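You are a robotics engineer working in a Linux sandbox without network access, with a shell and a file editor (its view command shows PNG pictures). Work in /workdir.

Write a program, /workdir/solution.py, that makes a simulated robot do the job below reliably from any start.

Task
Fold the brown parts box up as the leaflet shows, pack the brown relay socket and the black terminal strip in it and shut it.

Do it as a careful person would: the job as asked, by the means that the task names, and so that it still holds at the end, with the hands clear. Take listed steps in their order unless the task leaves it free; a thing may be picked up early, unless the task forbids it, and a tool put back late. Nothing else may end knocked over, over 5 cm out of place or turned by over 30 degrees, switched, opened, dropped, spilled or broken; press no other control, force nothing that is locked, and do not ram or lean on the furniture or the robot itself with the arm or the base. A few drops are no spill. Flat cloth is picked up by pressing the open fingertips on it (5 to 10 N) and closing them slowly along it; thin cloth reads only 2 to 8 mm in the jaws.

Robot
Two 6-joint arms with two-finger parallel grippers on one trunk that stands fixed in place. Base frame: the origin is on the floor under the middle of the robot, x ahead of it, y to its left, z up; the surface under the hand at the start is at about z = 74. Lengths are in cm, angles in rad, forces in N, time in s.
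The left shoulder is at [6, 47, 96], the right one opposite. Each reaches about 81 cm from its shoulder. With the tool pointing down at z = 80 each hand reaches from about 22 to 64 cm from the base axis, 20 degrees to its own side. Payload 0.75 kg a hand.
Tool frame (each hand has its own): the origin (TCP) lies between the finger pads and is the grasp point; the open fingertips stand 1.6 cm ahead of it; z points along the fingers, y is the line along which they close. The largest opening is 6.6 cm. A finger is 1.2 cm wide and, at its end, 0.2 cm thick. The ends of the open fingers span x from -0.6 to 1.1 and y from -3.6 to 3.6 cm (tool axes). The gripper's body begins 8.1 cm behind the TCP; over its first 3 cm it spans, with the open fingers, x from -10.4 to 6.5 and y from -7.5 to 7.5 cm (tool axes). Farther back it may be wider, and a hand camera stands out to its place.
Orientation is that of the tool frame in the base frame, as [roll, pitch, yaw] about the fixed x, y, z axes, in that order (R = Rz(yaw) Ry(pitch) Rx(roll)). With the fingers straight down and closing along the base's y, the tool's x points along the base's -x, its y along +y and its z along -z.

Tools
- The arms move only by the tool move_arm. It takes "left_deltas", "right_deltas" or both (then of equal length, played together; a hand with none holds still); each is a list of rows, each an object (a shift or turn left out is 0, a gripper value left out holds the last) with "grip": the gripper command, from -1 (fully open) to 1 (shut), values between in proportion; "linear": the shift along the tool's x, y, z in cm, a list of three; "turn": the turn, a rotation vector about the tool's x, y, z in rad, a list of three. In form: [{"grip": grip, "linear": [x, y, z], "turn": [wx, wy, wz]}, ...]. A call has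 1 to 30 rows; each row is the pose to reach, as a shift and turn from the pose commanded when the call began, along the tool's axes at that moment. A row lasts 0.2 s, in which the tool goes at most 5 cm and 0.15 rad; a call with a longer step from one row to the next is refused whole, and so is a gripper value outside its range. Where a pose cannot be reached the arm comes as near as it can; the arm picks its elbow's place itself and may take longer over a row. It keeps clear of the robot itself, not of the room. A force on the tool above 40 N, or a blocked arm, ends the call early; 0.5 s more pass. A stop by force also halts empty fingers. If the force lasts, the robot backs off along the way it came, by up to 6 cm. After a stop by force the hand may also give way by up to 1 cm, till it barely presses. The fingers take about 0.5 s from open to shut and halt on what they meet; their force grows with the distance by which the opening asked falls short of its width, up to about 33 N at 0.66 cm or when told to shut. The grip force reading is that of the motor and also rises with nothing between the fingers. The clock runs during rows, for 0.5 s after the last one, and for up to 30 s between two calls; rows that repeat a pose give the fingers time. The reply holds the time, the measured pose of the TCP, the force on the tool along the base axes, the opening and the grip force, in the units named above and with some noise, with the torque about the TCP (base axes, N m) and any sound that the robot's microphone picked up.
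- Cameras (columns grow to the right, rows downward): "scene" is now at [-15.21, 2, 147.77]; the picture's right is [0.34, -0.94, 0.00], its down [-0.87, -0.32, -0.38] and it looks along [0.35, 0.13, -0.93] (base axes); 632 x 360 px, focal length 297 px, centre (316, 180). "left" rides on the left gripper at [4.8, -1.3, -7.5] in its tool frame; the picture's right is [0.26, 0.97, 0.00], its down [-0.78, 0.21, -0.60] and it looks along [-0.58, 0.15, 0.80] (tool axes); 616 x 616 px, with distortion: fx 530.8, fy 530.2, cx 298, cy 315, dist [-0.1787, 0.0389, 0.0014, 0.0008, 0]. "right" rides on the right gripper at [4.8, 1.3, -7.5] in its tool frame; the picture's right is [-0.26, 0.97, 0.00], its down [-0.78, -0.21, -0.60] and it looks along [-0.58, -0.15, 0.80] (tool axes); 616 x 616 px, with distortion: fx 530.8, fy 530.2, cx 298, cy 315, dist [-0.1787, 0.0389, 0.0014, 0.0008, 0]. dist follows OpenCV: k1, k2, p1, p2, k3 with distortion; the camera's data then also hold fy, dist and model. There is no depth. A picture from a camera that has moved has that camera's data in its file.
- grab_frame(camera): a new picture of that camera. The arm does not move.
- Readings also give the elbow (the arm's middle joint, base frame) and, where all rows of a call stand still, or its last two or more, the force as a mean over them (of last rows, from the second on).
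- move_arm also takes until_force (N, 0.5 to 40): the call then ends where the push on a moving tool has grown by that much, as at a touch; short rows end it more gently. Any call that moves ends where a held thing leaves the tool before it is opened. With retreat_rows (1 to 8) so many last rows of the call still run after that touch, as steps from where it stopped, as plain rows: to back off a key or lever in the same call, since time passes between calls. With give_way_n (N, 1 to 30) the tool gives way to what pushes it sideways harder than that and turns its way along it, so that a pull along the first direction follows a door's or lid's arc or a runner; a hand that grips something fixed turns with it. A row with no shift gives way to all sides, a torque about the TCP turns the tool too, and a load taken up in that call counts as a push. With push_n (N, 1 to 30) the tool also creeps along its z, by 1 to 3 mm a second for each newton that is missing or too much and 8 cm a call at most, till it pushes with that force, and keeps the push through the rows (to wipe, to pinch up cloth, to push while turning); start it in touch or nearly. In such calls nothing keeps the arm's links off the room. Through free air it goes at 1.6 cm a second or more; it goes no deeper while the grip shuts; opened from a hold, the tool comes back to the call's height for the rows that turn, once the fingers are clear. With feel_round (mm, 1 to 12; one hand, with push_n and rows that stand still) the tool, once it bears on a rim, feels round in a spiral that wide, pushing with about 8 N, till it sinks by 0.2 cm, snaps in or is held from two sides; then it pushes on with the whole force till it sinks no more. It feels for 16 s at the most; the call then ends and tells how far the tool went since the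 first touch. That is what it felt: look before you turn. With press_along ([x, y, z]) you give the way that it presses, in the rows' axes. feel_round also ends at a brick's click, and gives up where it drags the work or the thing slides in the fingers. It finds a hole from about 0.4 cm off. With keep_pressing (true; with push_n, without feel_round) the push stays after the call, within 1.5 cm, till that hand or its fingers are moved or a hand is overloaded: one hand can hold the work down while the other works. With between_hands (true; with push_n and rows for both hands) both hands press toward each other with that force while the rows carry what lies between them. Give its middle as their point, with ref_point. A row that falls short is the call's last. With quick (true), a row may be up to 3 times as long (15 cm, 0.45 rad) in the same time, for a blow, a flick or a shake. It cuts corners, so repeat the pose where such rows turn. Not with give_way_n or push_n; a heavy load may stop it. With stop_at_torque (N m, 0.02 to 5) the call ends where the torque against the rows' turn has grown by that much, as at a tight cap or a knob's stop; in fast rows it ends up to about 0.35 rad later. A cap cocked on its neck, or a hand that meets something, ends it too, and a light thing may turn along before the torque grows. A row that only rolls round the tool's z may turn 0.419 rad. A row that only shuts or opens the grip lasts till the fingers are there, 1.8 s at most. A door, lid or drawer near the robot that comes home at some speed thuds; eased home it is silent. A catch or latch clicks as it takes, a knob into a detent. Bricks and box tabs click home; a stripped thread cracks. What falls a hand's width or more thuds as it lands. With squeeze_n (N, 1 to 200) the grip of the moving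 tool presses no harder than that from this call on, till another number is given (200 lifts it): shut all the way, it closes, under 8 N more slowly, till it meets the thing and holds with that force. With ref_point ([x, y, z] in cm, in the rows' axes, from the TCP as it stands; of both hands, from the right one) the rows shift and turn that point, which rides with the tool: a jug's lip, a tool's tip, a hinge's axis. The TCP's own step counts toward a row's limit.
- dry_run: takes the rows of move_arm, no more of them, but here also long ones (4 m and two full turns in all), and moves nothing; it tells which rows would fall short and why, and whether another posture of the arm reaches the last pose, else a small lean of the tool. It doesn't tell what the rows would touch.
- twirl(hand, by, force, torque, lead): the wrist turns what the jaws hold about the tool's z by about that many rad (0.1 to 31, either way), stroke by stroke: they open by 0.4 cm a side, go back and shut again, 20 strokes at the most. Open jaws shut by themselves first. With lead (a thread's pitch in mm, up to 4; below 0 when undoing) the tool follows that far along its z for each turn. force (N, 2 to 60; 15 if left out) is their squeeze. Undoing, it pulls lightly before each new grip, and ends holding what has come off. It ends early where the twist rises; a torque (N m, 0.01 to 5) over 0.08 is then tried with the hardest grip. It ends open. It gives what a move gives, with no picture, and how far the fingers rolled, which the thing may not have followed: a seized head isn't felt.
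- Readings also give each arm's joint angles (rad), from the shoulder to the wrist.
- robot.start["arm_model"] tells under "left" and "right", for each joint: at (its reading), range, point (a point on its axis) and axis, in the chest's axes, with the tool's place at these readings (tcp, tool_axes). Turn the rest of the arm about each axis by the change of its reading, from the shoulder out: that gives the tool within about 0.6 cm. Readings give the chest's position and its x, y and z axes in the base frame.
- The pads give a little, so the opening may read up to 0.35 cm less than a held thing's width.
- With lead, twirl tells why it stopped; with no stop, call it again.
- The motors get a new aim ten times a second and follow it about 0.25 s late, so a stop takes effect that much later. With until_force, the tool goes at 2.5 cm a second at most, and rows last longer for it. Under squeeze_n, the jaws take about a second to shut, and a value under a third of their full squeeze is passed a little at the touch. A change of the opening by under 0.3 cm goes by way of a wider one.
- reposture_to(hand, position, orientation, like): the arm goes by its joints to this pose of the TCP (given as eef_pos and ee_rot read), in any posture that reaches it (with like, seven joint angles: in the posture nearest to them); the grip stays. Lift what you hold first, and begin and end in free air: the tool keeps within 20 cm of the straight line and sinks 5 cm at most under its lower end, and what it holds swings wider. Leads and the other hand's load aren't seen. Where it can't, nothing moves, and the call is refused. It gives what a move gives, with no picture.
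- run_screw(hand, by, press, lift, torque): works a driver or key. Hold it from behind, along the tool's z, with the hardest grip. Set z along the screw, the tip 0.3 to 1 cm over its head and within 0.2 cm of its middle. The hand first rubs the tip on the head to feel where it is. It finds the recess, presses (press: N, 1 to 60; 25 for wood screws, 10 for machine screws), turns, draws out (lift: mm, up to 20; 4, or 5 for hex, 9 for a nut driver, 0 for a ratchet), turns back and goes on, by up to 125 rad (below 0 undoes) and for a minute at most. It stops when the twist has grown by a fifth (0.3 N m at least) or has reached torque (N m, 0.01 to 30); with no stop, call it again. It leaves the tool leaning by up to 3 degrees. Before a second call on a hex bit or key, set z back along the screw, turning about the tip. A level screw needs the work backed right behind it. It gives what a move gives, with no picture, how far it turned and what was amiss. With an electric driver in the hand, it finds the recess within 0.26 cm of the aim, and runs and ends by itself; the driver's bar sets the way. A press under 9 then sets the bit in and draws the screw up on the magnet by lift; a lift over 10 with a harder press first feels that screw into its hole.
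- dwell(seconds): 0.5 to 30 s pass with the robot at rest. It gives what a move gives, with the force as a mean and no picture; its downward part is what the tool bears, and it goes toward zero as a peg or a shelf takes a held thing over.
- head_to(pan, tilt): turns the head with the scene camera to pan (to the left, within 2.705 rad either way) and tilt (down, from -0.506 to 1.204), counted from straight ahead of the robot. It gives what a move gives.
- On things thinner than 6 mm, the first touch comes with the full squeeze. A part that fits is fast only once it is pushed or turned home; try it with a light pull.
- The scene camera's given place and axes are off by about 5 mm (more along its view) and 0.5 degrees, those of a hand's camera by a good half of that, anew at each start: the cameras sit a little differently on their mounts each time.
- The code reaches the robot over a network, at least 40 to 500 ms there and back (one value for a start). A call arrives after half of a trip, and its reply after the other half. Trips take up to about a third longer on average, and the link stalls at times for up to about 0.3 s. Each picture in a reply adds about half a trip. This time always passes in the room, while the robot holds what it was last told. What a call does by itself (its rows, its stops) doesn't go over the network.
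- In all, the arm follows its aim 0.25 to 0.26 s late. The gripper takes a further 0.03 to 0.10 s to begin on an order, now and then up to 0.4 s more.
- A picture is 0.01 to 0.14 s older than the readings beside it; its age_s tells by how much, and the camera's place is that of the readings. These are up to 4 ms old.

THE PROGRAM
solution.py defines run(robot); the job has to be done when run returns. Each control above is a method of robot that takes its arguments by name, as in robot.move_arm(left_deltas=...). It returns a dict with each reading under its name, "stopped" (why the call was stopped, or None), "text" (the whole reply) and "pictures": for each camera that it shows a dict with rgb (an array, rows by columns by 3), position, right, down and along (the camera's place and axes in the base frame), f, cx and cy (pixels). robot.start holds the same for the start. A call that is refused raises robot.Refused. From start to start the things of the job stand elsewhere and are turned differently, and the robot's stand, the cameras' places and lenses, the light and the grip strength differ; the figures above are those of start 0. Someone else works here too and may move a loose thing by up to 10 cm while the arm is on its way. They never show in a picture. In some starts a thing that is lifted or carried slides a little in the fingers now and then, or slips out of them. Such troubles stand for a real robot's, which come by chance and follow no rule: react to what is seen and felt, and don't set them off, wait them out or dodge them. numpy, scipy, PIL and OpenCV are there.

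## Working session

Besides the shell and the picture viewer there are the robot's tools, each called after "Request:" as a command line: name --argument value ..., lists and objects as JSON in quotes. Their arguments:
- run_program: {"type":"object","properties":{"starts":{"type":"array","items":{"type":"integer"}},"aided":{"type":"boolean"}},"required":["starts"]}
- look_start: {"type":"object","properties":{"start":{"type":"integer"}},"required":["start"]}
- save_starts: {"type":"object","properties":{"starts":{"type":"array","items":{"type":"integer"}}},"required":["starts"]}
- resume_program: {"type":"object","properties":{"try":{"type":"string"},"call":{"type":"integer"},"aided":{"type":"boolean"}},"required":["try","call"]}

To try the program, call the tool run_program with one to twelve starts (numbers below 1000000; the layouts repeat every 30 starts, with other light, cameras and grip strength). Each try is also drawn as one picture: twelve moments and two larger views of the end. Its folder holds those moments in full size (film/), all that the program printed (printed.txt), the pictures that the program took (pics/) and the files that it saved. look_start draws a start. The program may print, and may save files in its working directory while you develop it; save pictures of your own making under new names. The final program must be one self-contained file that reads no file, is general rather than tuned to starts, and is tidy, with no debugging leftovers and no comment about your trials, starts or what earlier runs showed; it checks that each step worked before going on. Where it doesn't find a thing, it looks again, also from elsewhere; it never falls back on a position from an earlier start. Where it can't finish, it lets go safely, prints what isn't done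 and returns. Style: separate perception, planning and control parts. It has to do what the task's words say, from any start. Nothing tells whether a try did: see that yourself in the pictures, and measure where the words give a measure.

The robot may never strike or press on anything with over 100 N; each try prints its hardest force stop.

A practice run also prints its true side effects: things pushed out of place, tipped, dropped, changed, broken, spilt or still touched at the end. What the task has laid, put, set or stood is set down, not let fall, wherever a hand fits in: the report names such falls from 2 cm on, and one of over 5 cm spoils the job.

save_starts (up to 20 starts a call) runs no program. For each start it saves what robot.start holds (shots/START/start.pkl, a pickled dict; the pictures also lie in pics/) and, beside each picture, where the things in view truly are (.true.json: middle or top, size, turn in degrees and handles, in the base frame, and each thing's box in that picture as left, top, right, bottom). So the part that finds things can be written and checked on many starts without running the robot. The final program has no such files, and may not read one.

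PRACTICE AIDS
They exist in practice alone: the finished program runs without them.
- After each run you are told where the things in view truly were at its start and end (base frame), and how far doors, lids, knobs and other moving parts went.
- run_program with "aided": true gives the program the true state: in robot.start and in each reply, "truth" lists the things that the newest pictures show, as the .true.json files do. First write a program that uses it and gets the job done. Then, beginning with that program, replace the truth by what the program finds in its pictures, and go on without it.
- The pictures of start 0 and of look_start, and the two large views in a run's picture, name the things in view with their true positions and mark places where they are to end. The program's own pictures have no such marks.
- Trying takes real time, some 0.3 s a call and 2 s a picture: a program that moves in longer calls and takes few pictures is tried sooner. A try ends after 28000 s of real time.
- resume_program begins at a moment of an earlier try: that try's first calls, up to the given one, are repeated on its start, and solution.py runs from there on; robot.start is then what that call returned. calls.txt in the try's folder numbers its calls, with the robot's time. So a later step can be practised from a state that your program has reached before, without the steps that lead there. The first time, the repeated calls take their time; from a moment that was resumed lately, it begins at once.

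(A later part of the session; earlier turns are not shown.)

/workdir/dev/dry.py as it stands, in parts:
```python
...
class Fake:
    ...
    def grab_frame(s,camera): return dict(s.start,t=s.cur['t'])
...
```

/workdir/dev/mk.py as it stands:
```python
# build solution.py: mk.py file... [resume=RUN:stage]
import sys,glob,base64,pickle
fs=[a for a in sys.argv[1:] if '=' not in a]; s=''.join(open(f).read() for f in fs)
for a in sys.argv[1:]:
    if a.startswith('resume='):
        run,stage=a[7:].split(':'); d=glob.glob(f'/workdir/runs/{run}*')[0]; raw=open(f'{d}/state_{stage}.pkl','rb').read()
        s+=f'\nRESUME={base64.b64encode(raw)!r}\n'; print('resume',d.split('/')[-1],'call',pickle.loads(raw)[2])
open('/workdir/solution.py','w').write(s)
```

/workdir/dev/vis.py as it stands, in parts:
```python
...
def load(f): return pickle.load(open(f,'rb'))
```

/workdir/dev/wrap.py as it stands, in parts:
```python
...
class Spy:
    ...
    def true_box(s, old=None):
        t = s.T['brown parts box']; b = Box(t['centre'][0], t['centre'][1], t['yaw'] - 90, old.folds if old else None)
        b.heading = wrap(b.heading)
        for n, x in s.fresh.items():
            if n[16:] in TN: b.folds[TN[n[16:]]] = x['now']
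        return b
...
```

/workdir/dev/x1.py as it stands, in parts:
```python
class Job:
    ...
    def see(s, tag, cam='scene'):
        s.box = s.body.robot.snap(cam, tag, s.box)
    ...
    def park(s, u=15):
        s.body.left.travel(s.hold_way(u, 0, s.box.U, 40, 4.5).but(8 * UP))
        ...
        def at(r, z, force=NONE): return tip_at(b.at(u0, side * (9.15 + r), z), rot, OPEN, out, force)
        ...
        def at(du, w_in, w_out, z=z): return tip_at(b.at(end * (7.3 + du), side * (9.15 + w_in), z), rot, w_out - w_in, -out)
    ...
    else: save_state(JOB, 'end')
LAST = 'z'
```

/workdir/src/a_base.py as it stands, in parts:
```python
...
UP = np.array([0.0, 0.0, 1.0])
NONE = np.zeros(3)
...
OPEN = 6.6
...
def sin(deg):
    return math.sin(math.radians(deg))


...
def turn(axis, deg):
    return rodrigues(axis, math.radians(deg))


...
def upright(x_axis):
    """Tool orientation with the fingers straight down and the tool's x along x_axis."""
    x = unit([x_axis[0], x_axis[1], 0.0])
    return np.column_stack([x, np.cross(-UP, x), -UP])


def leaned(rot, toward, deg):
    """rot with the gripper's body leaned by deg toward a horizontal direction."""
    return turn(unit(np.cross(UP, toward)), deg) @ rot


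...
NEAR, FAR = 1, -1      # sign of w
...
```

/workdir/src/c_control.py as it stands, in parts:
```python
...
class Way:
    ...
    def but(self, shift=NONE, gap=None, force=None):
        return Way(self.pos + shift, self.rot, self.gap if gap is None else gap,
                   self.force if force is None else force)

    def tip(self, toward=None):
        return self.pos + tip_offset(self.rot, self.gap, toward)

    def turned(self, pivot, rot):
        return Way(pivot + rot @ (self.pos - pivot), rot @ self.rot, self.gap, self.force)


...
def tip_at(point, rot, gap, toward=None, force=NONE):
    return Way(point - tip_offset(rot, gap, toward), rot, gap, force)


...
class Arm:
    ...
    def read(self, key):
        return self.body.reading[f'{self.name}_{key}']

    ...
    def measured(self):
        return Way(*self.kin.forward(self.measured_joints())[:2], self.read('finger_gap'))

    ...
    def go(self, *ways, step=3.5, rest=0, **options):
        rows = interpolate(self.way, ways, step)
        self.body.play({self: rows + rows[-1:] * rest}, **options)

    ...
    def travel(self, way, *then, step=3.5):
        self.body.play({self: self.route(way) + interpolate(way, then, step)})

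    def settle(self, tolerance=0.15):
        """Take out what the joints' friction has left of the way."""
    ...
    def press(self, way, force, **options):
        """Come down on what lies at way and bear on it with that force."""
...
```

View /workdir/start0/pics/000_scene.png

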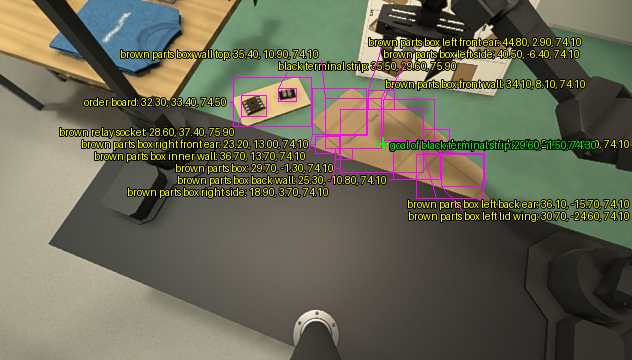

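```bash
cd /workdir && python3 dev/dry.py 24; cat shots/24/pics/000_scene.true.json | python3 -c "
import json,sys
d=json.load(sys.stdin)
for t in d['things']: print(t)
print([k for k in d])"; ls runs/015_start24; cat dev/vis.py dev/x2.py dev/cal1.py dev/cal3.py
```

```text
== a_place call 0 t0
== b_far call 7 t14
!! 16 side<b_far r~leaf:finger=1.5
== c_near call 26 t45
== d_ears call 51 t94
== e_front call 91 t152
!! 72 pick<e_front r~eFf:rail=1.4
== f_raise call 106 t174
!! 79 f_raise l~cam:finger=0.8
!! 81 drag<f_raise r~in:cam=0.4
== g_roll call 119 t198
!! 83 g_roll l~cam:finger=0.2 l~stalk:finger=1.1
!! 84 g_roll l~cam:finger=0.2 l~stalk:rail=0.6 l~stalk:finger=1.3 l~motor:rail=1.3
!! 85 g_roll l~stalk:rail=-0.5 l~cam:rail=-0.2 l~motor:rail=1.5
!! 86 g_roll l~stalk:rail=-0.5 l~cam:rail=-0.2
!! 87 g_roll l~stalk:rail=-0.5 l~cam:rail=-0.2 l~cam:finger=0.9
== end call 131 t209
dry ok t 208.6 calls 87
{'name': 'brown parts box', 'centre': [39.2, -4.7, 74.1], 'size': [18.3, 15.3, 0.3], 'yaw': -178.0, 'tilt': 0, 'foot_top_z': [74.0, 74.3], 'box': [355, 223, 399, 275]}
{'name': 'brown relay socket', 'centre': [46.5, 21.1, 75.9], 'size': [4.7, 5.4, 1.8], 'yaw': 173.0, 'tilt': 0, 'foot_top_z': [75.0, 76.7], 'box': [313, 207, 329, 221]}
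{'name': 'brown parts box inside', 'top': [39.2, -4.9, 74.3], 'size': [15.6, 11.6], 'yaw': -178.0}
{'name': 'black terminal strip', 'centre': [49.0, 31.2, 75.9], 'size': [5.0, 3.5, 1.8], 'yaw': -112.0, 'tilt': 0, 'foot_top_z': [75.0, 76.8], 'box': [295, 199, 307, 209]}
{'name': 'brown parts box inner wall', 'centre': [38.6, 11.8, 74.1], 'handles': [[38.6, 13.7, 74.1]], 'moves': 'turns', 'axis': [1.0, 0.04, 0.0], 'pivot': [38.7, 9.1, 74.1], 'now': -0.0, 'shut_open': [90.0, 0.0], 'box': [325, 218, 347, 257]}
{'name': 'brown parts box wall top', 'centre': [38.7, 8.8, 74.1], 'moves': 'turns', 'axis': [1.0, 0.04, 0.0], 'pivot': [38.8, 8.4, 74.1], 'now': -0.0, 'shut_open': [90.0, 0.0], 'box': [338, 221, 349, 258]}
{'name': 'order board', 'centre': [47.7, 26.5, 74.5], 'size': [11.0, 21.0, 1.0], 'yaw': 168.0, 'tilt': 0, 'foot_top_z': [74.0, 75.0], 'box': [284, 194, 337, 229]}
{'name': 'brown parts box front wall', 'centre': [38.9, 5.7, 74.1], 'moves': 'turns', 'axis': [1.0, 0.04, 0.0], 'pivot': [39.0, 2.9, 74.1], 'now': -0.0, 'shut_open': [90.0, 0.0], 'box': [340, 220, 362, 263]}
{'name': 'brown parts box right side', 'centre': [27.3, -5.1, 74.1], 'moves': 'turns', 'axis': [-0.04, 1.0, 0.0], 'pivot': [30.1, -5.0, 74.1], 'now': -0.0, 'shut_open': [90.0, 0.0], 'box': [353, 263, 397, 290]}
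{'name': 'brown parts box back wall', 'centre': [39.6, -15.1, 74.1], 'moves': 'turns', 'axis': [-1.0, -0.04, 0.0], 'pivot': [39.5, -12.4, 74.1], 'now': -0.0, 'shut_open': [90.0, 0.0], 'box': [398, 232, 415, 279]}
{'name': 'brown parts box right front ear', 'centre': [27.0, 5.1, 74.1], 'handles': [[27.3, 7.4, 74.1]], 'moves': 'turns', 'axis': [1.0, 0.04, 0.0], 'pivot': [27.0, 2.2, 74.1], 'now': -0.0, 'shut_open': [90.0, 0.0], 'box': [337, 259, 355, 277]}
{'name': 'brown parts box right back ear', 'centre': [27.7, -15.4, 74.1], 'handles': [[28.2, -17.6, 74.1]], 'moves': 'turns', 'axis': [-1.0, -0.04, 0.0], 'pivot': [27.5, -12.5, 74.1], 'now': 0.0, 'shut_open': [90.0, 0.0], 'box': [397, 275, 416, 293]}
{'name': 'brown parts box left front ear', 'centre': [50.8, 6.0, 74.1], 'handles': [[49.6, 8.2, 74.1]], 'moves': 'turns', 'axis': [1.0, 0.04, 0.0], 'pivot': [50.9, 3.0, 74.1], 'now': -0.0, 'shut_open': [90.0, 0.0], 'box': [349, 212, 364, 223]}
{'name': 'brown parts box left side', 'centre': [51.2, -4.3, 74.1], 'moves': 'turns', 'axis': [0.04, -1.0, 0.0], 'pivot': [48.4, -4.4, 74.1], 'now': -0.0, 'shut_open': [90.0, 0.0], 'box': [363, 214, 399, 232]}
{'name': 'brown parts box left back ear', 'centre': [51.5, -14.5, 74.1], 'handles': [[50.5, -16.8, 74.1]], 'moves': 'turns', 'axis': [-1.0, -0.04, 0.0], 'pivot': [51.5, -11.6, 74.1], 'now': 0.0, 'shut_open': [90.0, 0.0], 'box': [398, 222, 414, 235]}
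{'name': 'brown parts box lid', 'centre': [40.0, -25.0, 74.1], 'moves': 'turns', 'axis': [-1.0, -0.04, 0.0], 'pivot': [39.7, -17.9, 74.1], 'now': 0.0, 'shut_open': [90.0, 0.0], 'box': [414, 237, 460, 291]}
['time_s', 'things']
calls.txt
film
film.png
p001.pkl
p002.pkl
p003.pkl
p004.pkl
p005.pkl
p006.pkl
p007.pkl
p008.pkl
pics
printed.txt
solution.py
state_a_place.pkl
state_b_far.pkl
state_c_near.pkl
import numpy as np, cv2, pickle, json
def project(P,X):
    X=np.asarray(X,float)-np.array(P['position'])
    x=X@np.array(P['right']); y=X@np.array(P['down']); z=X@np.array(P['along'])
    x=x/z;y=y/z
    if 'dist' in P:
        k1,k2,p1,p2,k3=P['dist']; r2=x*x+y*y; d=1+k1*r2+k2*r2*r2+k3*r2**3
        x,y=x*d+2*p1*x*y+p2*(r2+2*x*x),y*d+p1*(r2+2*y*y)+2*p2*x*y
    return np.stack([P['cx']+P['f']*x,P['cy']+P.get('fy',P['f'])*y],-1)
def ortho(P,x0,x1,y0,y1,z=74.3,s=20):
    xs=np.arange(x1,x0,-1/s); ys=np.arange(y1,y0,-1/s)
    X,Y=np.meshgrid(xs,ys,indexing='ij')
    uv=project(P,np.stack([X,Y,X*0+z],-1)).astype(np.float32)
    return cv2.remap(P['rgb'],uv[...,0],uv[...,1],cv2.INTER_CUBIC)
def load(f): return pickle.load(open(f,'rb'))


def run(robot):
    spy = Spy(robot); body = Body(spy); L, R = body.left, body.right; b = spy.true_box()
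    spy.head_to(pan=0, tilt=0.9)
    L.go(Way([30, 35, 100], upright([0, 1, 0]), OPEN))
    def view(arm, target, dist, rot, tag):
        cam = np.array([4.8, 1.3 if arm is R else -1.3, -7.5]); look = rot @ np.array([-0.58, -0.15 if arm is R else 0.15, 0.8])
        way = Way(target - dist * look - rot @ cam, rot, OPEN)
        if arm.solve(interpolate(arm.way, [way], 3.5)) is None or way.tip()[2] < 78: print('!! skip', tag); return
        arm.go(way); spy.snap(arm.name, tag, b)
    X = upright(b.U); U, W = b.U, b.W
    for i, (t, d, rot) in enumerate([((-12, 0), 32, X), ((-12, 0), 32, leaned(X, -U, -20)), ((-12, 5), 24, X), ((-12, -6), 22, leaned(X, W, 20)), ((-12, 8), 22, leaned(X, -W, 35)),
                          ((-14, 9), 17, X), ((-14, -9), 17, leaned(X, -U, 8)), ((-22, 0), 30, upright(U + W)), ((-14, 0), 30, upright(W)), ((0, 0), 30, leaned(upright(W), -U, 15)), ((-12, 0), 32, X)]):
        view(R, b.at(*t, 0), d, rot, f'r{i}')
    R.go(Way([32, -35, 98], X, OPEN))
    for i, (t, d, rot) in enumerate([((4, 0), 32, X), ((4, 0), 30, leaned(X, U, 20)), ((0, 0), 34, leaned(X, U, 35)), ((10, 8), 20, X), ((10, -8), 20, leaned(X, U, 10)),
                          ((10, 0), 28, upright(U + W)), ((10, 0), 28, upright(W)), ((10, 3), 19, leaned(upright(W), U, 15)), ((4, 0), 32, X)]):
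        view(L, b.at(*t, 0), d, rot, f'l{i}')
    L.go(Way([30, 35, 100], upright([0, 1, 0]), OPEN)); spy.snap('scene', 'scene', b)
import sys,glob,pickle
exec(open('/workdir/src/a_base.py').read()); exec(open('/workdir/src/c_control.py').read())
np.set_printoptions(precision=2,suppress=True,linewidth=200)
rotv=exp_rot; Rz=lambda a:rodrigues(UP,a)
exec(open('/workdir/dev/fit0.py').read())
H=[(19.25,0),(19.25,3.2),None,(19.25,7.0),(19.25,8.7),(13.8,8.95),None,(13.35,9.5),(13.35,13.55),(11.3,14.55),(7.4,14.55),None,(7.3,14.8),(-7.3,14.8),None,(-7.4,14.55),(-11.3,14.55),(-13.3,13.55),(-13.3,9.5),None,
 (-13.72,8.95),(-14.25,10.14),(-15.25,11.35),(-16.86,12.55),(-18.9,13.45),(-24.9,13.45),(-26.6,8.8),None,(-27.5,8.33),(-32.1,7.03),(-32.1,0),None,(7.3,3.2),(7.3,6.9),None,(6.85,6.9),(6.85,3.2)]
out={}
for d in sorted(glob.glob('/workdir/runs/014_*')):
    print(d); ims=[]
    for f in sorted(glob.glob(d+'/p0*.pkl')):
        D=pickle.load(open(f,'rb')); T=D['all']; P=D['pic']; h=D['cam']
        a=np.array(T['brown parts box inner wall']['centre'][:2])-T['brown parts box lid']['centre'][:2]; hd=np.arctan2(a[1],a[0])
        c=T['brown parts box']['centre']; R=Rz(hd)
        C,r,S,dd,tg=fit_cam(P,c,R,HALF=H,ranges=(45,25,12,5,3))
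        C0=cam_pose(P); dR=C[1]@C0[1].T
        if h=='scene': print('scene',C[0]-C0[0],np.degrees(log_rot(dR))); continue
        p=np.array(D['read'][h+'_eef_pos']); dp=C[0]+dR@(p-C0[0])-p
        print(D['tag'],len(r),f'{np.median(np.abs(r)):.2f}','p',p.round(0),'dp',dp,'dr',np.degrees(log_rot(dR)).round(1))
        out.setdefault(d,[]).append((h,D['read'],P,C,C0,len(r)))
        im=P['rgb'].copy()
        for u in tg: cv2.circle(im,(int(u[0]),int(u[1])),2,(255,0,0),-1)
        ims.append(cv2.resize(np.rot90(im,2).copy(),(300,300),interpolation=cv2.INTER_AREA))
    while len(ims)%5: ims.append(ims[0]*0)
    cv2.imwrite('/workdir/tmp/s.png',np.vstack([np.hstack(ims[i:i+5]) for i in range(0,len(ims),5)])[...,::-1])
pickle.dump(out,open('/workdir/tmp/cal.pkl','wb'))
import sys,glob,pickle
exec(open('/workdir/src/a_base.py').read())
np.set_printoptions(precision=2,suppress=True,linewidth=200)
rotv=exp_rot; Rz=lambda a:rodrigues(UP,a)
exec(open('/workdir/dev/fit0.py').read())
exec(open('/workdir/dev/cal1.py').read().split('out={}')[0].split('exec(open(\'/workdir/dev/fit0.py\').read())')[1])
out=pickle.load(open('/workdir/tmp/cal.pkl','rb'))
X,N,S=outline(0.5,H)
def edges(P,C,c,R):
    rgb=cv2.GaussianBlur(P['rgb'].astype(np.float32),(0,0),0.7); F=rgb[...,0]-rgb[...,1]; Ch=F/(rgb[...,0]+rgb[...,1]+10); V=rgb.max(2)
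    X3=np.c_[X,np.zeros(len(X))]@R.T+[c[0],c[1],74.3]; N3=np.c_[N,np.zeros(len(N))]@R.T
    face=((C[0]-X3)*N3).sum(1)>0; Y=X3.copy(); Y[:,2]-=0.3*face
    uv=project(P,Y,C); t=project(P,Y+0.05*np.cross([0,0,1],N3),C)-uv; t/=np.linalg.norm(t,axis=1)[:,None]+1e-9
    n=np.c_[t[:,1],-t[:,0]]; n*=np.sign(((project(P,Y+0.05*N3,C)-uv)*n).sum(1))[:,None]
    s=np.arange(-7,7.1,0.5); pts=uv[:,None]+s[None,:,None]*n[:,None]; f=bil(F,pts); ch=bil(Ch,pts)
    a,b=f[:,:4].mean(1),f[:,-4:].mean(1); ok=np.isfinite(f).all(1)&(ch[:,-4:].mean(1)<-0.07)&(a>0)&(bil(V,uv-12*n)>55)
    a=np.where(face,np.minimum(a,f[:,8:12].mean(1)).clip(0),a)
    d=s[0]-.25+0.5*np.clip((f-b[:,None])/(a-b+1e-6)[:,None],0,1).sum(1); ok&=(np.abs(d)<3.5)&(S<len(H)-6)
    return np.flatnonzero(ok),face[ok],(uv+d[:,None]*n)[ok],n[ok]
OB=[];ST=[]
for si,(d,V) in enumerate(out.items()):
    st=pickle.load(open(f"/workdir/shots/{d.split('start')[1]}/start.pkl",'rb')); T=pickle.load(open(d+'/p020.pkl','rb'))['all']
    a=np.array(T['brown parts box inner wall']['centre'][:2])-T['brown parts box lid']['centre'][:2]; hd=np.arctan2(a[1],a[0]); c=T['brown parts box']['centre']; ST.append((c,hd))
    for h,rd,P,C,C0,n in V:
        K=Kinematics(st['arm_model'][h],np.array([0,0,96.])); p=np.array(rd[h+'_eef_pos']);R=Rotation.from_euler('xyz',rd[h+'_ee_rot']).as_matrix()
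        q=K.inverse(p,R,np.array(rd[h+'_joint angles'])[JOINTS])[0]; _,_,ax,pt=K.chain(q)
        # gravity torque (N m): forearm 0.9 kg mid, hand 0.9 kg, upper arm 0.8
        ms=[((pt[1]+pt[2])/2,.8,1),((pt[2]+pt[4])/2,.9,2),((pt[4]*.6+p*.4),.9,5)]
        tau=np.array([sum(m*9.8*np.cross((x-pt[j])/100,-UP)@ax[j] for x,m,k in ms if k>=j) for j in range(6)])
        OB.append(dict(s=si,a=2*si+(h=='left'),K=K,q=q,tau=tau,P=P,cp=R.T@(C0[0]-p),cR=R.T@C0[1],e=edges(P,C,c,Rz(hd)),p=p,R=R))
segs=sorted(set(S[S<len(H)-6])); NS=len(H)
def unpack(x): return x[:78].reshape(6,13),x[78:84],x[84:84+2*NS].reshape(NS,2),x[84+2*NS:]
tt=np.zeros(len(X))
for k in segs: m=S==k; a=np.array(H[k]); b=np.array(H[k+1]); tt[m]=((np.c_[X[m,0],np.abs(X[m,1])]-a)@(b-a))/((b-a)@(b-a))
def cam(o,A,sag):
    x=A[o['a']]; p1,R1,_=o['K'].forward(o['q']+np.radians(x[:6]+sag*o['tau']))
    return p1+R1@(o['cp']+x[6:9]),R1@exp_rot(np.radians(x[9:12]))@o['cR']
def res(x,parts=False):
    A,sag,dl,bx=unpack(x); r=[]; XX=X+N*(dl[S,0]+dl[S,1]*(2*tt-1))[:,None]
    for o in OB:
        c,hd=ST[o['s']]; i,face,tg,n=o['e']; b=bx[3*o['s']:3*o['s']+3]
        Y=np.c_[XX[i],-0.3*face]@Rz(hd+np.radians(b[2])).T+[c[0]+b[0],c[1]+b[1],74.3]
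        k=1+A[o['a'],12]/100; P=dict(o['P'],f=o['P']['f']*k,fy=o['P']['fy']*k)
        r.append(((project(P,Y,cam(o,A,sag))-tg)*n).sum(1))
    if parts: return r
    w=8
    return np.r_[np.concatenate(r),w*(A/([3]*6+[.25]*3+[.3]*3+[.3])).ravel(),w*sag/SAG,w*dl.ravel()/0.15,w*bx/np.tile([.04,.04,.15],3)]
for SAG in(1e-4,2):
    x=np.zeros(84+2*NS+9); x=least_squares(res,x,loss='linear',max_nfev=6).x; x=least_squares(lambda x:(lambda r:np.r_[np.tanh(r[:-len(x)]/6)*6,r[-len(x):]])(res(x)),x,max_nfev=8).x
    A,sag,dl,bx=unpack(x); print(A,'\nsag',sag,'bx',bx); r=res(x,True); print(np.array([np.sqrt((v**2).mean()) for v in r]).round(1))
for k in segs: print(H[k],H[k+1],dl[k],end='; ')
print(np.array([o['tau'] for o in OB[:19]]).T)
```

```bash
cd /workdir && sed -i "s/^LAST = 'z'/LAST = 'e'/" dev/x1.py && python3 dev/mk.py src/a_base.py src/c_control.py dev/wrap.py dev/x1.py
```

```text
(no output)
```

Request:
run_program --starts '[24]' --aided true

```text
start 24: the program crashed; ended at 135 s after 77 calls; force stops 0; side effects: lot box inner is still touched; picture: runs/016_start24/film.png
truly, at the start (base frame, cm): brown parts box middle [39.2, -4.7, 74.1], turned -178.0 degrees; brown relay socket middle [46.5, 21.1, 75.9], turned 173.0 degrees; brown parts box inside top [39.2, -4.9, 74.3], turned -178.0 degrees; black terminal strip middle [49.0, 31.2, 75.9], turned -112.0 degrees; brown parts box inner wall middle [38.6, 11.8, 74.1], turned to -0.0 degrees (shut 90.0, open 0.0); brown parts box wall top middle [38.7, 8.8, 74.1], turned to -0.0 degrees (shut 90.0, open 0.0); order board middle [47.7, 26.5, 74.5], turned 168.0 degrees; brown parts box front wall middle [38.9, 5.7, 74.1], turned to -0.0 degrees (shut 90.0, open 0.0);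 brown parts box right side middle [27.3, -5.1, 74.1], turned to -0.0 degrees (shut 90.0, open 0.0); brown parts box back wall middle [39.6, -15.1, 74.1], turned to -0.0 degrees (shut 90.0, open 0.0); brown parts box right front ear middle [27.0, 5.1, 74.1], turned to -0.0 degrees (shut 90.0, open 0.0); brown parts box right back ear middle [27.7, -15.4, 74.1], turned to 0.0 degrees (shut 90.0, open 0.0); brown parts box left front ear middle [50.8, 6.0, 74.1], turned to -0.0 degrees (shut 90.0, open 0.0); brown parts box left side middle [51.2, -4.3, 74.1], turned to -0.0 degrees (shut 90.0, open 0.0); brown parts box left back ear middle [51.5, -14.5, 74.1], turned to 0.0 degrees (shut 90.0, open 0.0); brown parts box lid middle [40.0, -25.0, 74.1], turned to 0.0 degrees (shut 90.0, open 0.0)
truly, at the end (base frame, cm): brown parts box middle [37.1, -18.7, 74.2], turned 178.0 degrees; brown relay socket middle [46.5, 21.1, 75.9], turned 173.0 degrees; brown parts box inside top [37.1, -18.8, 74.3], turned 178.0 degrees; black terminal strip middle [49.0, 31.2, 75.9], turned -112.0 degrees; brown parts box inner wall middle [37.7, -2.1, 74.1], turned to 0.1 degrees (shut 90.0, open 0.0); brown parts box right back ear middle [27.2, -28.5, 76.9], turned to -0.7 degrees (shut 90.0, open 0.0); brown parts box wall top middle [37.6, -5.2, 74.1], turned to -0.1 degrees (shut 90.0, open 0.0); brown parts box front wall middle [37.5, -8.2, 74.2], turned to -0.0 degrees (shut 90.0, open 0.0); brown parts box right side middle [27.6, -18.3, 76.9], turned to 83.5 degrees (shut 90.0, open 0.0); brown parts box right lid wing middle [25.5, -38.9, 74.2], turned to 0.1 degrees (shut 90.0, open 0.0); brown parts box right front ear middle [28.0, -8.0, 76.9], turned to -0.7 degrees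 (shut 90.0, open 0.0); brown parts box back wall middle [36.7, -29.1, 74.2], turned to 0.0 degrees (shut 90.0, open 0.0); brown parts box left front ear middle [49.4, -8.9, 74.3], turned to 0.1 degrees (shut 90.0, open 0.0); brown parts box lid middle [36.3, -39.0, 74.2], turned to -0.0 degrees (shut 90.0, open 0.0); brown parts box left side middle [49.0, -19.1, 74.3], turned to 2.2 degrees (shut 90.0, open 0.0); brown parts box lid flap middle [35.9, -48.4, 74.2], turned to 0.0 degrees (shut 90.0, open 0.0)
truly, parts that move: brown parts box inner wall turns from 90 (shut) to 0 (open) degrees: -0 at the start, -0 to 0.1 on the way, 0.1 at the end; brown parts box wall top turns from 90 (shut) to 0 (open) degrees: -0 at the start, -0.1 to -0 on the way, -0.1 at the end; brown parts box front wall turns from 90 (shut) to 0 (open) degrees: -0 at the start, -0 to 0.3 on the way, -0 at the end; brown parts box right side turns from 90 (shut) to 0 (open) degrees: -0 at the start, -0 to 141.3 on the way, 83.5 at the end; brown parts box back wall turns from 90 (shut) to 0 (open) degrees: -0 at the start, -0 to 0.2 on the way, 0 at the end; brown parts box right front ear turns from 90 (shut) to 0 (open) degrees: -0 at the start, -13.6 to 0.3 on the way, -0.7 at the end; brown parts box right back ear turns from 90 (shut) to 0 (open) degrees: 0 at the start, -13.5 to 0.3 on the way, -0.7 at the end; brown parts box left front ear turns from 90 (shut) to 0 (open) degrees: -0 at the start, -0 to 0.2 on the way, 0.1 at the end
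== a_place call 0 t0
  drag r e[-0.14  0.01  0.03] r[-0.   0.2  0.6] F[1.6, 1.0, 2.9] g6.61
#1 t15 moved: (35.5,-17.1,88) 
== b_far call 7 t15
  down -0.03 r e[-0.13 -0.1  -0.03] r[ 0.2  0.8 -0.1] F[-3.0, -1.1, 24.8] g6.5
  squeeze r e[ 0.02 -0.12 -0.08] r[ 0.4  0.5 -0.1] F[0.9, -0.8, 21.0] g5.79
  up r e[-0.29 -0.01 -0.34] r[ 0.9  1.4 -1. ] F[-1.1, -1.5, 15.8] g4.71
#2 t28 picked: (35.6,-17.0,88) 
#3 t34 again: (35.3,-17.0,88) 
  flat r e[-1.49  0.24 -0.37] r[-0.4  1.2  2.2] F[1.1, 0.7, 1.3] g6.59
#4 t46 flat: (35.0,-17.2,86) 
#5 t55 side: (35.0,-17.3,86) 
== c_near call 29 t55
  drag r e[0.04 0.17 0.01] r[0.2 0.1 0.6] F[-1.4, -1.6, 13.6] g6.57
#6 t67 moved: (40.1,-18.6,87) sF=2
  down -0.03 r e[-0.14 -0.14 -0.03] r[-0.4  0.3 -0.1] F[-5.0, -5.1, 22.9] g6.53
  squeeze r e[ 0.11 -0.11 -0.03] r[-0.1 -0.  -0.3] F[-2.8, -4.0, 21.7] g5.74
  up r e[-0.    0.08 -0.13] r[-0.2 -0.6  1.1] F[-5.5, -3.5, 17.5] g5.21
#7 t80 picked: (40.0,-18.5,87) sN=45 sF=2
#8 t85 again: (40.3,-18.5,87) sN=18 sF=2
  flat r e[0.08 0.43 0.34] r[ 1.   0.2 -0.3] F[-7.2, -0.2, 9.2] g6.6
#9 t98 flat: (40.4,-18.6,87) sN=139 eNf=-8 eNb=-8 sF=2
#10 t115 side: (40.4,-18.6,87) sN=84 sF=2
== d_ears call 62 t115
  drag r e[-0.35  0.07  0.02] r[ 0.3  0.2 -0.1] F[0.8, 1.9, 5.0] g6.59
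#11 t127 moved: (37.1,-18.7,88) sN=84 sF=2
  >>[77] right hand out of reach, approached as far as the arm can: row 6 (row 6: the arm would meet the robot's body; short by 0.9 cm and 0.0 rad)
Traceback (most recent call last):
  File "solution.py", line 567, in run
    getattr(JOB, k)()
    ~~~~~~~~~~~~~~~^^
  File "solution.py", line 527, in d_ears
    s.ear(NEAR, BACK, 0); s.ear(NEAR, FRONT, 2); s.ear(FAR, BACK, 5); s.ear(FAR, FRONT, 2)
    ~~~~~^^^^^^^^^^^^^^^
  File "solution.py", line 505, in ear
    arm.travel(start.but(6 * UP), start)
    ~~~~~~~~~~^^^^^^^^^^^^^^^^^^^^^^^^^^
  File "solution.py", line 330, in travel
    self.body.play({self: self.route(way) + interpolate(way, then, step)})
    ~~~~~~~~~~~~~~^^^^^^^^^^^^^^^^^^^^^^^^^^^^^^^^^^^^^^^^^^^^^^^^^^^^^^^^
  File "solution.py", line 372, in play
    raise Trouble(f'a move ended early: {self.reading["stopped"] or "out of reach"}')
<run_path>.Trouble: a move ended early: out of reach
```

```bash
cd /workdir && python3 dev/show.py - 2-5 7-10
```

```text
(no output)
```

View /workdir/tmp/s.png

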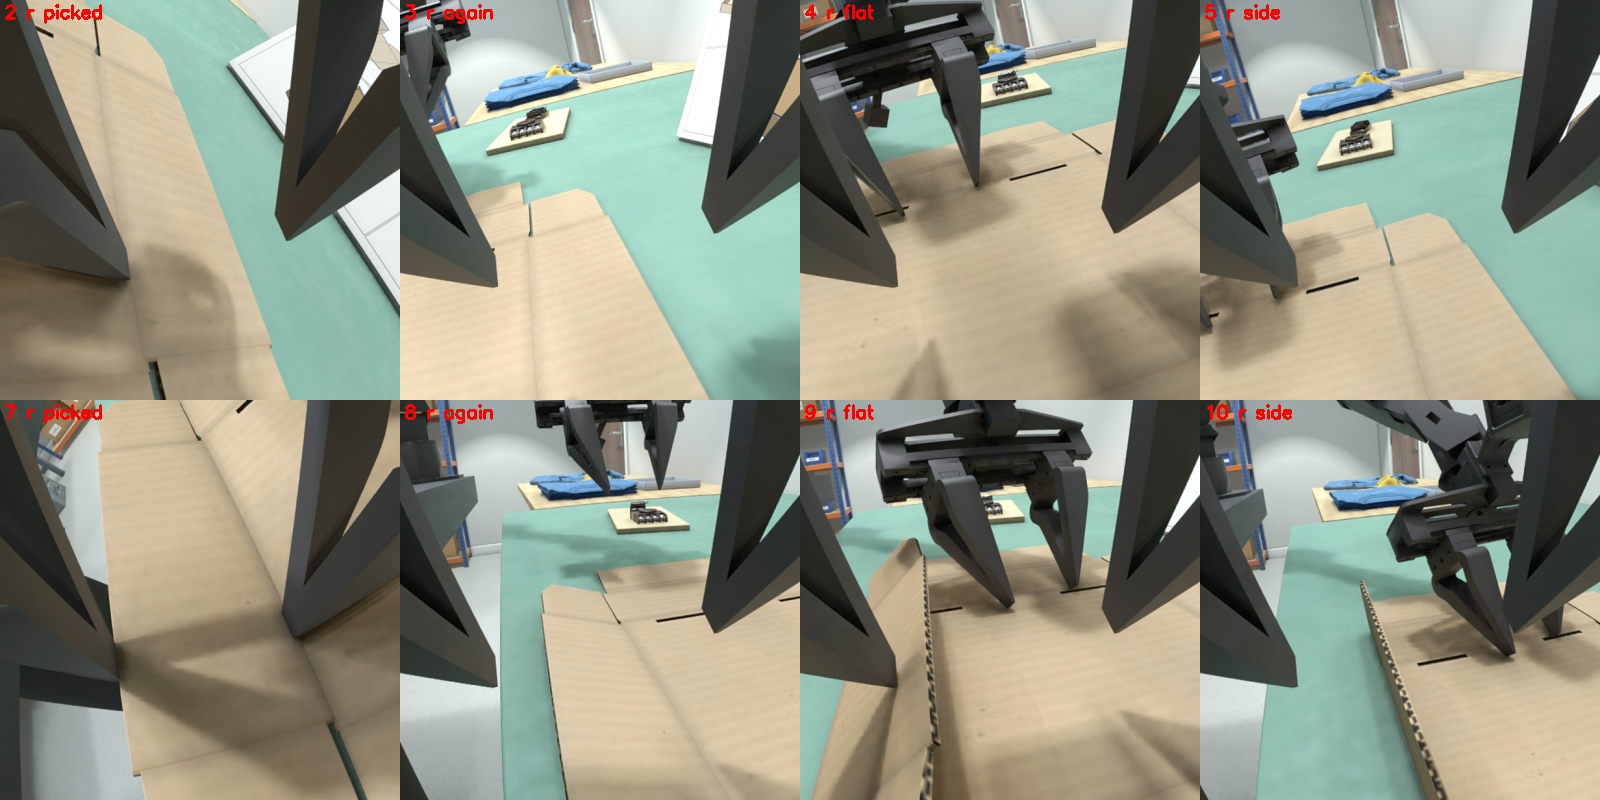

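```bash
cd /workdir && cat > dev/x3.py <<'EOF'

def trial(s, side, tilt, force=16, squeeze=14, slow=True, clear=0.6, lean=0, u0=-3, close=0.65, tag=''):
    arm = s.body.right; b = s.box; out = side * b.W; length = 5.53; crease = b.at(u0, side * 9.15, 0)
    rot = leaned(leaned(upright(-b.U), -b.U, lean), out, tilt); axis = np.cross(out, UP)
    down = tip_at(crease + (length + clear) * out + 0.4 * sin(lean) * UP, rot, OPEN, out)
    arm.go(down.but(2.5 * UP), down.but(0.8 * UP)); arm.settle(); h = arm.press(down.but(0.1 * UP), force)
    def state():
        m = arm.measured(); a, c = m.tip(-out), m.tip(out)
        return f'[t{math.degrees(math.asin((a[2]-c[2])/m.gap)):4.1f} in{(a-crease)@out:5.2f} out{(c-crease)@out-length:5.2f} z{c[2]-74:5.2f} f{arm.read("finger_force"):.0f}]'
    o = state()
    arm.go(arm.way.but(gap=length - close), squeeze_n=squeeze); o += state()
    pivot = arm.measured().tip(-out); way = arm.way.but(force=-0.75 * force * UP)
    arm.go(*[way.turned(pivot, turn(axis, a)) for a in ([0.7, 1.4, 2.1, 2.8, 3.5, 5, 8, 11] if slow else [5.5, 11])], step=1); o += state()
    r = s.body.robot.grab_frame(camera='right'); s.box = s.body.robot.true_box(s.box)
    print(f'{tag} tilt{tilt} {o} -> {s.box.folds["side", side]:.0f}')
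    arm.go(arm.way.but(0.5 * UP, force=NONE), arm.way.but(1.5 * UP, OPEN, NONE), squeeze_n=200, rest=1)
    s.body.robot.grab_frame(camera='right'); s.box = s.body.robot.true_box(s.box)
def bench(s):
    s.park(); R = s.body.right; b = s.box
    R.travel(tip_at(b.at(-3, -12, 6), upright(-b.U), OPEN))
    print(list(s.body.reading.get('pictures', {})), len(s.body.reading.get('truth') or []))
    for slow in (False, True):
        for tilt in (-0.5, 0.5, 1.5, 2.5, 3.5): trial(s, FAR, tilt, slow=slow, tag=f'slow{int(slow)}')
    for tilt in (-0.5, 0.5, 1.5, 2.5, 3.5): trial(s, FAR, tilt, force=24, squeeze=20, tag='hard')
    for tilt in (-0.5, 0.5, 1.5, 2.5, 3.5): trial(s, FAR, tilt, lean=30, tag='lean')
Job.b_far = bench; LAST = 'b'
EOF
python3 dev/mk.py src/a_base.py src/c_control.py dev/wrap.py dev/x1.py dev/x3.py resume=016:b_far; head -12 runs/016_start24/calls.txt | cut -c1-150
```

```text
resume 016_start24 call 7
1 1.3 s head_to
2 4.4 s move_arm
3 8.2 s move_arm
4 9.4 s move_arm
5 13.1 s move_arm
6 14.7 s move_arm
7 14.8 s grab_frame
8 17.4 s move_arm
9 19.5 s move_arm
10 20.7 s move_arm
11 26.3 s move_arm
12 28.5 s move_arm
```

Request:
resume_program --try "016_start24" --call 7 --aided true

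```text
start 24: the program crashed; ended at 190 s after 125 calls; force stops 1, the hardest at 40 N; side effects: lot box is still touched; picture: runs/017_start24/film.png
truly, at the start (base frame, cm): brown parts box middle [39.2, -4.7, 74.1], turned -178.0 degrees; brown relay socket middle [46.5, 21.1, 75.9], turned 173.0 degrees; brown parts box inside top [39.2, -4.9, 74.3], turned -178.0 degrees; black terminal strip middle [49.0, 31.2, 75.9], turned -112.0 degrees; brown parts box inner wall middle [38.6, 11.8, 74.1], turned to -0.0 degrees (shut 90.0, open 0.0); brown parts box wall top middle [38.7, 8.8, 74.1], turned to -0.0 degrees (shut 90.0, open 0.0); order board middle [47.7, 26.5, 74.5], turned 168.0 degrees; brown parts box front wall middle [38.9, 5.7, 74.1], turned to -0.0 degrees (shut 90.0, open 0.0); brown parts box right side middle [27.3, -5.1, 74.1], turned to -0.0 degrees (shut 90.0, open 0.0); brown parts box back wall middle [39.6, -15.1, 74.1], turned to -0.0 degrees (shut 90.0, open 0.0); brown parts box right front ear middle [27.0, 5.1, 74.1], turned to -0.0 degrees (shut 90.0, open 0.0); brown parts box right back ear middle [27.7, -15.4, 74.1], turned to 0.0 degrees (shut 90.0, open 0.0); brown parts box left front ear middle [50.8, 6.0, 74.1], turned to -0.0 degrees (shut 90.0, open 0.0); brown parts box left side middle [51.2, -4.3, 74.1], turned to -0.0 degrees (shut 90.0, open 0.0); brown parts box left back ear middle [51.5, -14.5, 74.1], turned to 0.0 degrees (shut 90.0, open 0.0); brown parts box lid middle [40.0, -25.0, 74.1], turned to 0.0 degrees (shut 90.0, open 0.0)
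truly, at the end (base frame, cm): brown parts box middle [29.3, -17.0, 74.1], turned 174.0 degrees; brown relay socket middle [46.5, 21.1, 75.9], turned 173.0 degrees; brown parts box inside top [29.3, -17.2, 74.3], turned 174.0 degrees; black terminal strip middle [49.0, 31.2, 75.9], turned -112.0 degrees; brown parts box left side middle [41.2, -18.2, 74.2], turned to 0.2 degrees (shut 90.0, open 0.0); brown parts box left back ear middle [40.1, -28.4, 74.2], turned to 0.5 degrees (shut 90.0, open 0.0); brown parts box inner wall middle [30.9, -0.5, 74.2], turned to -0.1 degrees (shut 90.0, open 0.0); brown parts box wall top middle [30.6, -3.6, 74.2], turned to -0.1 degrees (shut 90.0, open 0.0); brown parts box front wall middle [30.3, -6.6, 74.2], turned to 0.3 degrees (shut 90.0, open 0.0); brown parts box left front ear middle [42.2, -8.0, 74.2], turned to 0.3 degrees (shut 90.0, open 0.0); brown parts box back wall middle [28.3, -27.4, 74.2], turned to 0.0 degrees (shut 90.0, open 0.0); brown parts box left lid wing middle [38.0, -38.6, 74.2], turned to 0.1 degrees (shut 90.0, open 0.0); brown parts box lid middle [27.3, -37.2, 74.2], turned to -0.0 degrees (shut 90.0, open 0.0); brown parts box lid flap middle [26.3, -46.6, 74.2], turned to 0.0 degrees (shut 90.0, open 0.0); order board middle [47.7, 26.5, 74.5], turned 168.0 degrees; box leaflet middle [75.2, -16.6, 87.3], turned -77.0 degrees
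truly, parts that move: brown parts box inner wall turns from 90 (shut) to 0 (open) degrees: -0 at the start, -0.1 to -0 on the way, -0.1 at the end; brown parts box wall top turns from 90 (shut) to 0 (open) degrees: -0 at the start, -0.1 to -0 on the way, -0.1 at the end; brown parts box front wall turns from 90 (shut) to 0 (open) degrees: -0 at the start, -0 to 0.6 on the way, 0.3 at the end; brown parts box right side turns from 90 (shut) to 0 (open) degrees: -0 at the start, -0 to 0.3 on the way, 0.2 at the end; brown parts box back wall turns from 90 (shut) to 0 (open) degrees: -0 at the start, -0 to 0.3 on the way, 0 at the end; brown parts box right front ear turns from 90 (shut) to 0 (open) degrees: -0 at the start, -0 to 0.3 on the way, 0 at the end; brown parts box right back ear turns from 90 (shut) to 0 (open) degrees: 0 at the start, 0 to 0.3 on the way, 0.1 at the end; brown parts box left front ear turns from 90 (shut) to 0 (open) degrees: -0 at the start, -0 to 0.4 on the way, 0.3 at the end
.10 z 0.05 f10][t-6.6 in 0.16 out-0.22 z 0.96 f10] -> 10
slow1 tilt-0.5 [t 0.1 in-0.66 out 0.40 z 0.32 f0][t 0.3 in-0.51 out 0.02 z 0.29 f12][t-10.7 in 0.02 out-0.72 z 1.22 f0] -> 0
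slow1 tilt0.5 [t 1.0 in-0.76 out 0.32 z 0.21 f1][t 1.4 in-0.65 out-0.04 z 0.21 f13][t-9.1 in-0.36 out-0.99 z 1.13 f1] -> 0
slow1 tilt1.5 [t 2.4 in-0.79 out 0.26 z 0.02 f1][t 2.5 in-0.68 out 0.11 z 0.03 f11][t-8.7 in-0.16 out-0.78 z 1.11 f0] -> 0
slow1 tilt2.5 [t 2.6 in-0.44 out 0.59 z 0.03 f0][t 2.7 in-0.22 out 0.18 z 0.03 f12][t-8.0 in 0.05 out-0.31 z 1.07 f9] -> 11
slow1 tilt3.5 [t 3.9 in-0.60 out 0.33 z 0.03 f0][t 3.3 in 0.73 out 0.19 z 0.04 f6][t-7.0 in 0.44 out-0.18 z 0.99 f4] -> 10
hard tilt-0.5 [t 0.4 in-0.71 out 0.31 z 0.29 f0][t 0.5 in-0.61 out-0.00 z 0.25 f19][t-10.1 in-0.15 out-0.93 z 1.19 f0] -> 1
hard tilt0.5 [t 1.1 in-0.66 out 0.39 z 0.19 f0][t 1.6 in-0.55 out 0.05 z 0.13 f18][t-9.8 in 0.00 out-0.43 z 1.25 f10] -> 12
hard tilt1.5 [t 2.3 in-0.82 out 0.25 z 0.09 f0][t 2.6 in-0.77 out-0.12 z 0.05 f18][t-8.3 in-0.10 out-0.57 z 1.10 f8] -> 11
  >>[132] stops so far: 1, the hardest at 40 N | stopped in row 1 (right hand): the force on the tool passed its limit at 40 N (the readings are from after the stop); the commanded pose is now the measured one
Traceback (most recent call last):
  File "solution.py", line 567, in run
    getattr(JOB, k)()
    ~~~~~~~~~~~~~~~^^
  File "solution.py", line 593, in bench
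    for tilt in (-0.5, 0.5, 1.5, 2.5, 3.5): trial(s, FAR, tilt, force=24, squeeze=20, tag='hard')
                                            ~~~~~^^^^^^^^^^^^^^^^^^^^^^^^^^^^^^^^^^^^^^^^^^^^^^^^
  File "solution.py", line 580, in trial
    arm.go(arm.way.but(gap=length - close), squeeze_n=squeeze); o += state()
    ~~~~~~^^^^^^^^^^^^^^^^^^^^^^^^^^^^^^^^^^^^^^^^^^^^^^^^^^^^
  File "solution.py", line 316, in go
    self.body.play({self: rows + rows[-1:] * rest}, **options)
    ~~~~~~~~~~~~~~^^^^^^^^^^^^^^^^^^^^^^^^^^^^^^^^^^^^^^^^^^^^
  File "solution.py", line 372, in play
    raise Trouble(f'a move ended early: {self.reading["stopped"] or "out of reach"}')
<run_path>.Trouble: a move ended early: stopped in row 1 (right hand): the force on the tool passed its limit at 40 N (the readings are from after the stop); the commanded pose is now the measured one
```

```bash
cd /workdir && head -9 runs/017_start24/printed.txt | cut -c1-200; sed -n 8,30p runs/017_start24/calls.txt | tr '\n' ';'
```

```text
== b_far call 7 t0
[] 16
slow0 tilt-0.5 [t 0.5 in-0.77 out 0.26 z 0.28 f0][t 0.5 in-0.71 out-0.10 z 0.28 f12][t-10.2 in-0.36 out-0.94 z 1.23 f0] -> 0
slow0 tilt0.5 [t 1.3 in-0.83 out 0.22 z 0.16 f1][t 1.5 in-0.79 out 0.03 z 0.16 f12][t-9.1 in-0.44 out-1.09 z 1.10 f1] -> 1
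slow0 tilt1.5 [t 2.3 in-0.78 out 0.28 z 0.05 f0][t 2.5 in-0.74 out-0.04 z 0.04 f11][t-8.5 in-0.26 out-0.60 z 1.11 f0] -> 0
slow0 tilt2.5 [t 3.1 in-0.58 out 0.37 z 0.03 f0][t 2.8 in-0.08 out 0.22 z 0.04 f12][t-7.9 in 0.12 out-0.28 z 1.05 f9] -> 10
slow0 tilt3.5 [t 4.1 in-0.80 out 0.17 z 0.02 f0][t 3.2 in 0.46 out 0.10 z 0.05 f10][t-6.6 in 0.16 out-0.22 z 0.96 f10] -> 10
slow1 tilt-0.5 [t 0.1 in-0.66 out 0.40 z 0.32 f0][t 0.3 in-0.51 out 0.02 z 0.29 f12][t-10.7 in 0.02 out-0.72 z 1.22 f0] -> 0
slow1 tilt0.5 [t 1.0 in-0.76 out 0.32 z 0.21 f1][t 1.4 in-0.65 out-0.04 z 0.21 f13][t-9.1 in-0.36 out-0.99 z 1.13 f1] -> 0
8 17.4 s move_arm;9 18.8 s move_arm;10 20.0 s move_arm;11 20.8 s move_arm;12 21.6 s move_arm;13 22.8 s move_arm;14 23.6 s move_arm;15 29.2 s move_arm;16 30.7 s move_arm;17 30.8 s grab_frame;18 32.2 s move_arm;19 32.3 s grab_frame;20 33.5 s move_arm;21 34.3 s move_arm;22 35.2 s move_arm;23 36.4 s move_arm;24 42.0 s move_arm;25 43.5 s move_arm;26 43.6 s grab_frame;27 45.0 s move_arm;28 45.1 s grab_frame;29 46.4 s move_arm;30 47.2 s move_arm;
```

```bash
cd /workdir && cat > dev/x3.py <<'EOF'

def trial(s, side, tilt, force=16, squeeze=14, clear=0.6, lean=0, u0=-3, close=0.65, gap=OPEN, push=0, steps=False, keep=0.75, tag=''):
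    arm = s.body.right; b = s.box; out = side * b.W; length = 5.53; crease = b.at(u0, side * 9.15, 0)
    rot = leaned(leaned(upright(-b.U), -b.U, lean), out, tilt); axis = np.cross(out, UP)
    down = tip_at(crease + (length + clear) * out + 0.4 * sin(lean) * UP, rot, gap, out)
    arm.go(down.but(2.5 * UP), down.but(0.8 * UP)); arm.settle(); h = arm.press(down.but(0.1 * UP), force)
    def state():
        m = arm.measured(); a, c = m.tip(-out), m.tip(out)
        return f'[t{math.degrees(math.asin((a[2]-c[2])/m.gap)):4.1f} i{(a-crease)@out:5.2f} o{(c-crease)@out-length:5.2f} z{c[2]-74:5.2f} f{arm.read("finger_force"):.0f}]'
    o = state()
    arm.go(arm.way.but(gap=length - close, force=-force * UP - push * out), squeeze_n=squeeze); o += state()
    pivot = arm.measured().tip(-out); way = arm.way.but(force=-keep * force * UP - push * out)
    if steps:
        for a in (0.01, 1, 2, 3, 4, 6):
            arm.go(way.turned(pivot, turn(axis, a))); print(state(), arm.read('wrist_force')); s.see(f'a{a}', 'right')
    arm.go(*[way.turned(pivot, turn(axis, a)) for a in [7 if steps else 4, 8, 11]], step=1); o += state()
    r = s.body.robot.grab_frame(camera='right'); s.box = s.body.robot.true_box(s.box)
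    print(f'{tag} {tilt} {o} -> {s.box.folds["side", side]:.0f} d{(s.box.origin - b.origin) @ out:.1f}', end=' ')
    arm.go(arm.way.but(0.5 * UP, force=NONE), arm.way.but(1.2 * UP, force=NONE), arm.way.but(1.7 * UP, OPEN, NONE), squeeze_n=200, rest=1)
    s.body.robot.grab_frame(camera='right'); s.box = s.body.robot.true_box(s.box); print(f'{(s.box.origin - b.origin) @ out:.1f}')
def bench(s):
    s.park(); R = s.body.right; b = s.box
    R.travel(tip_at(b.at(-3, -12, 6), upright(-b.U), OPEN))
    trial(s, FAR, 1.5, steps=True)
    for tilt in (1, 2): trial(s, FAR, tilt, squeeze=22, tag='sq22')
    for tilt in (1, 2): trial(s, FAR, tilt, gap=6.0, clear=0.5, tag='gap6')
    for tilt in (1, 2): trial(s, FAR, tilt, push=3, tag='push3')
    for tilt in (1, 2): trial(s, FAR, tilt, force=19, squeeze=20, keep=1.1, tag='19/20')
    for tilt in (1, 2): trial(s, FAR, tilt, lean=30, tag='lean')
Job.b_far = bench; LAST = 'b'
EOF
python3 dev/mk.py src/a_base.py src/c_control.py dev/wrap.py dev/x1.py dev/x3.py resume=016:b_far
```

```text
resume 016_start24 call 7
```

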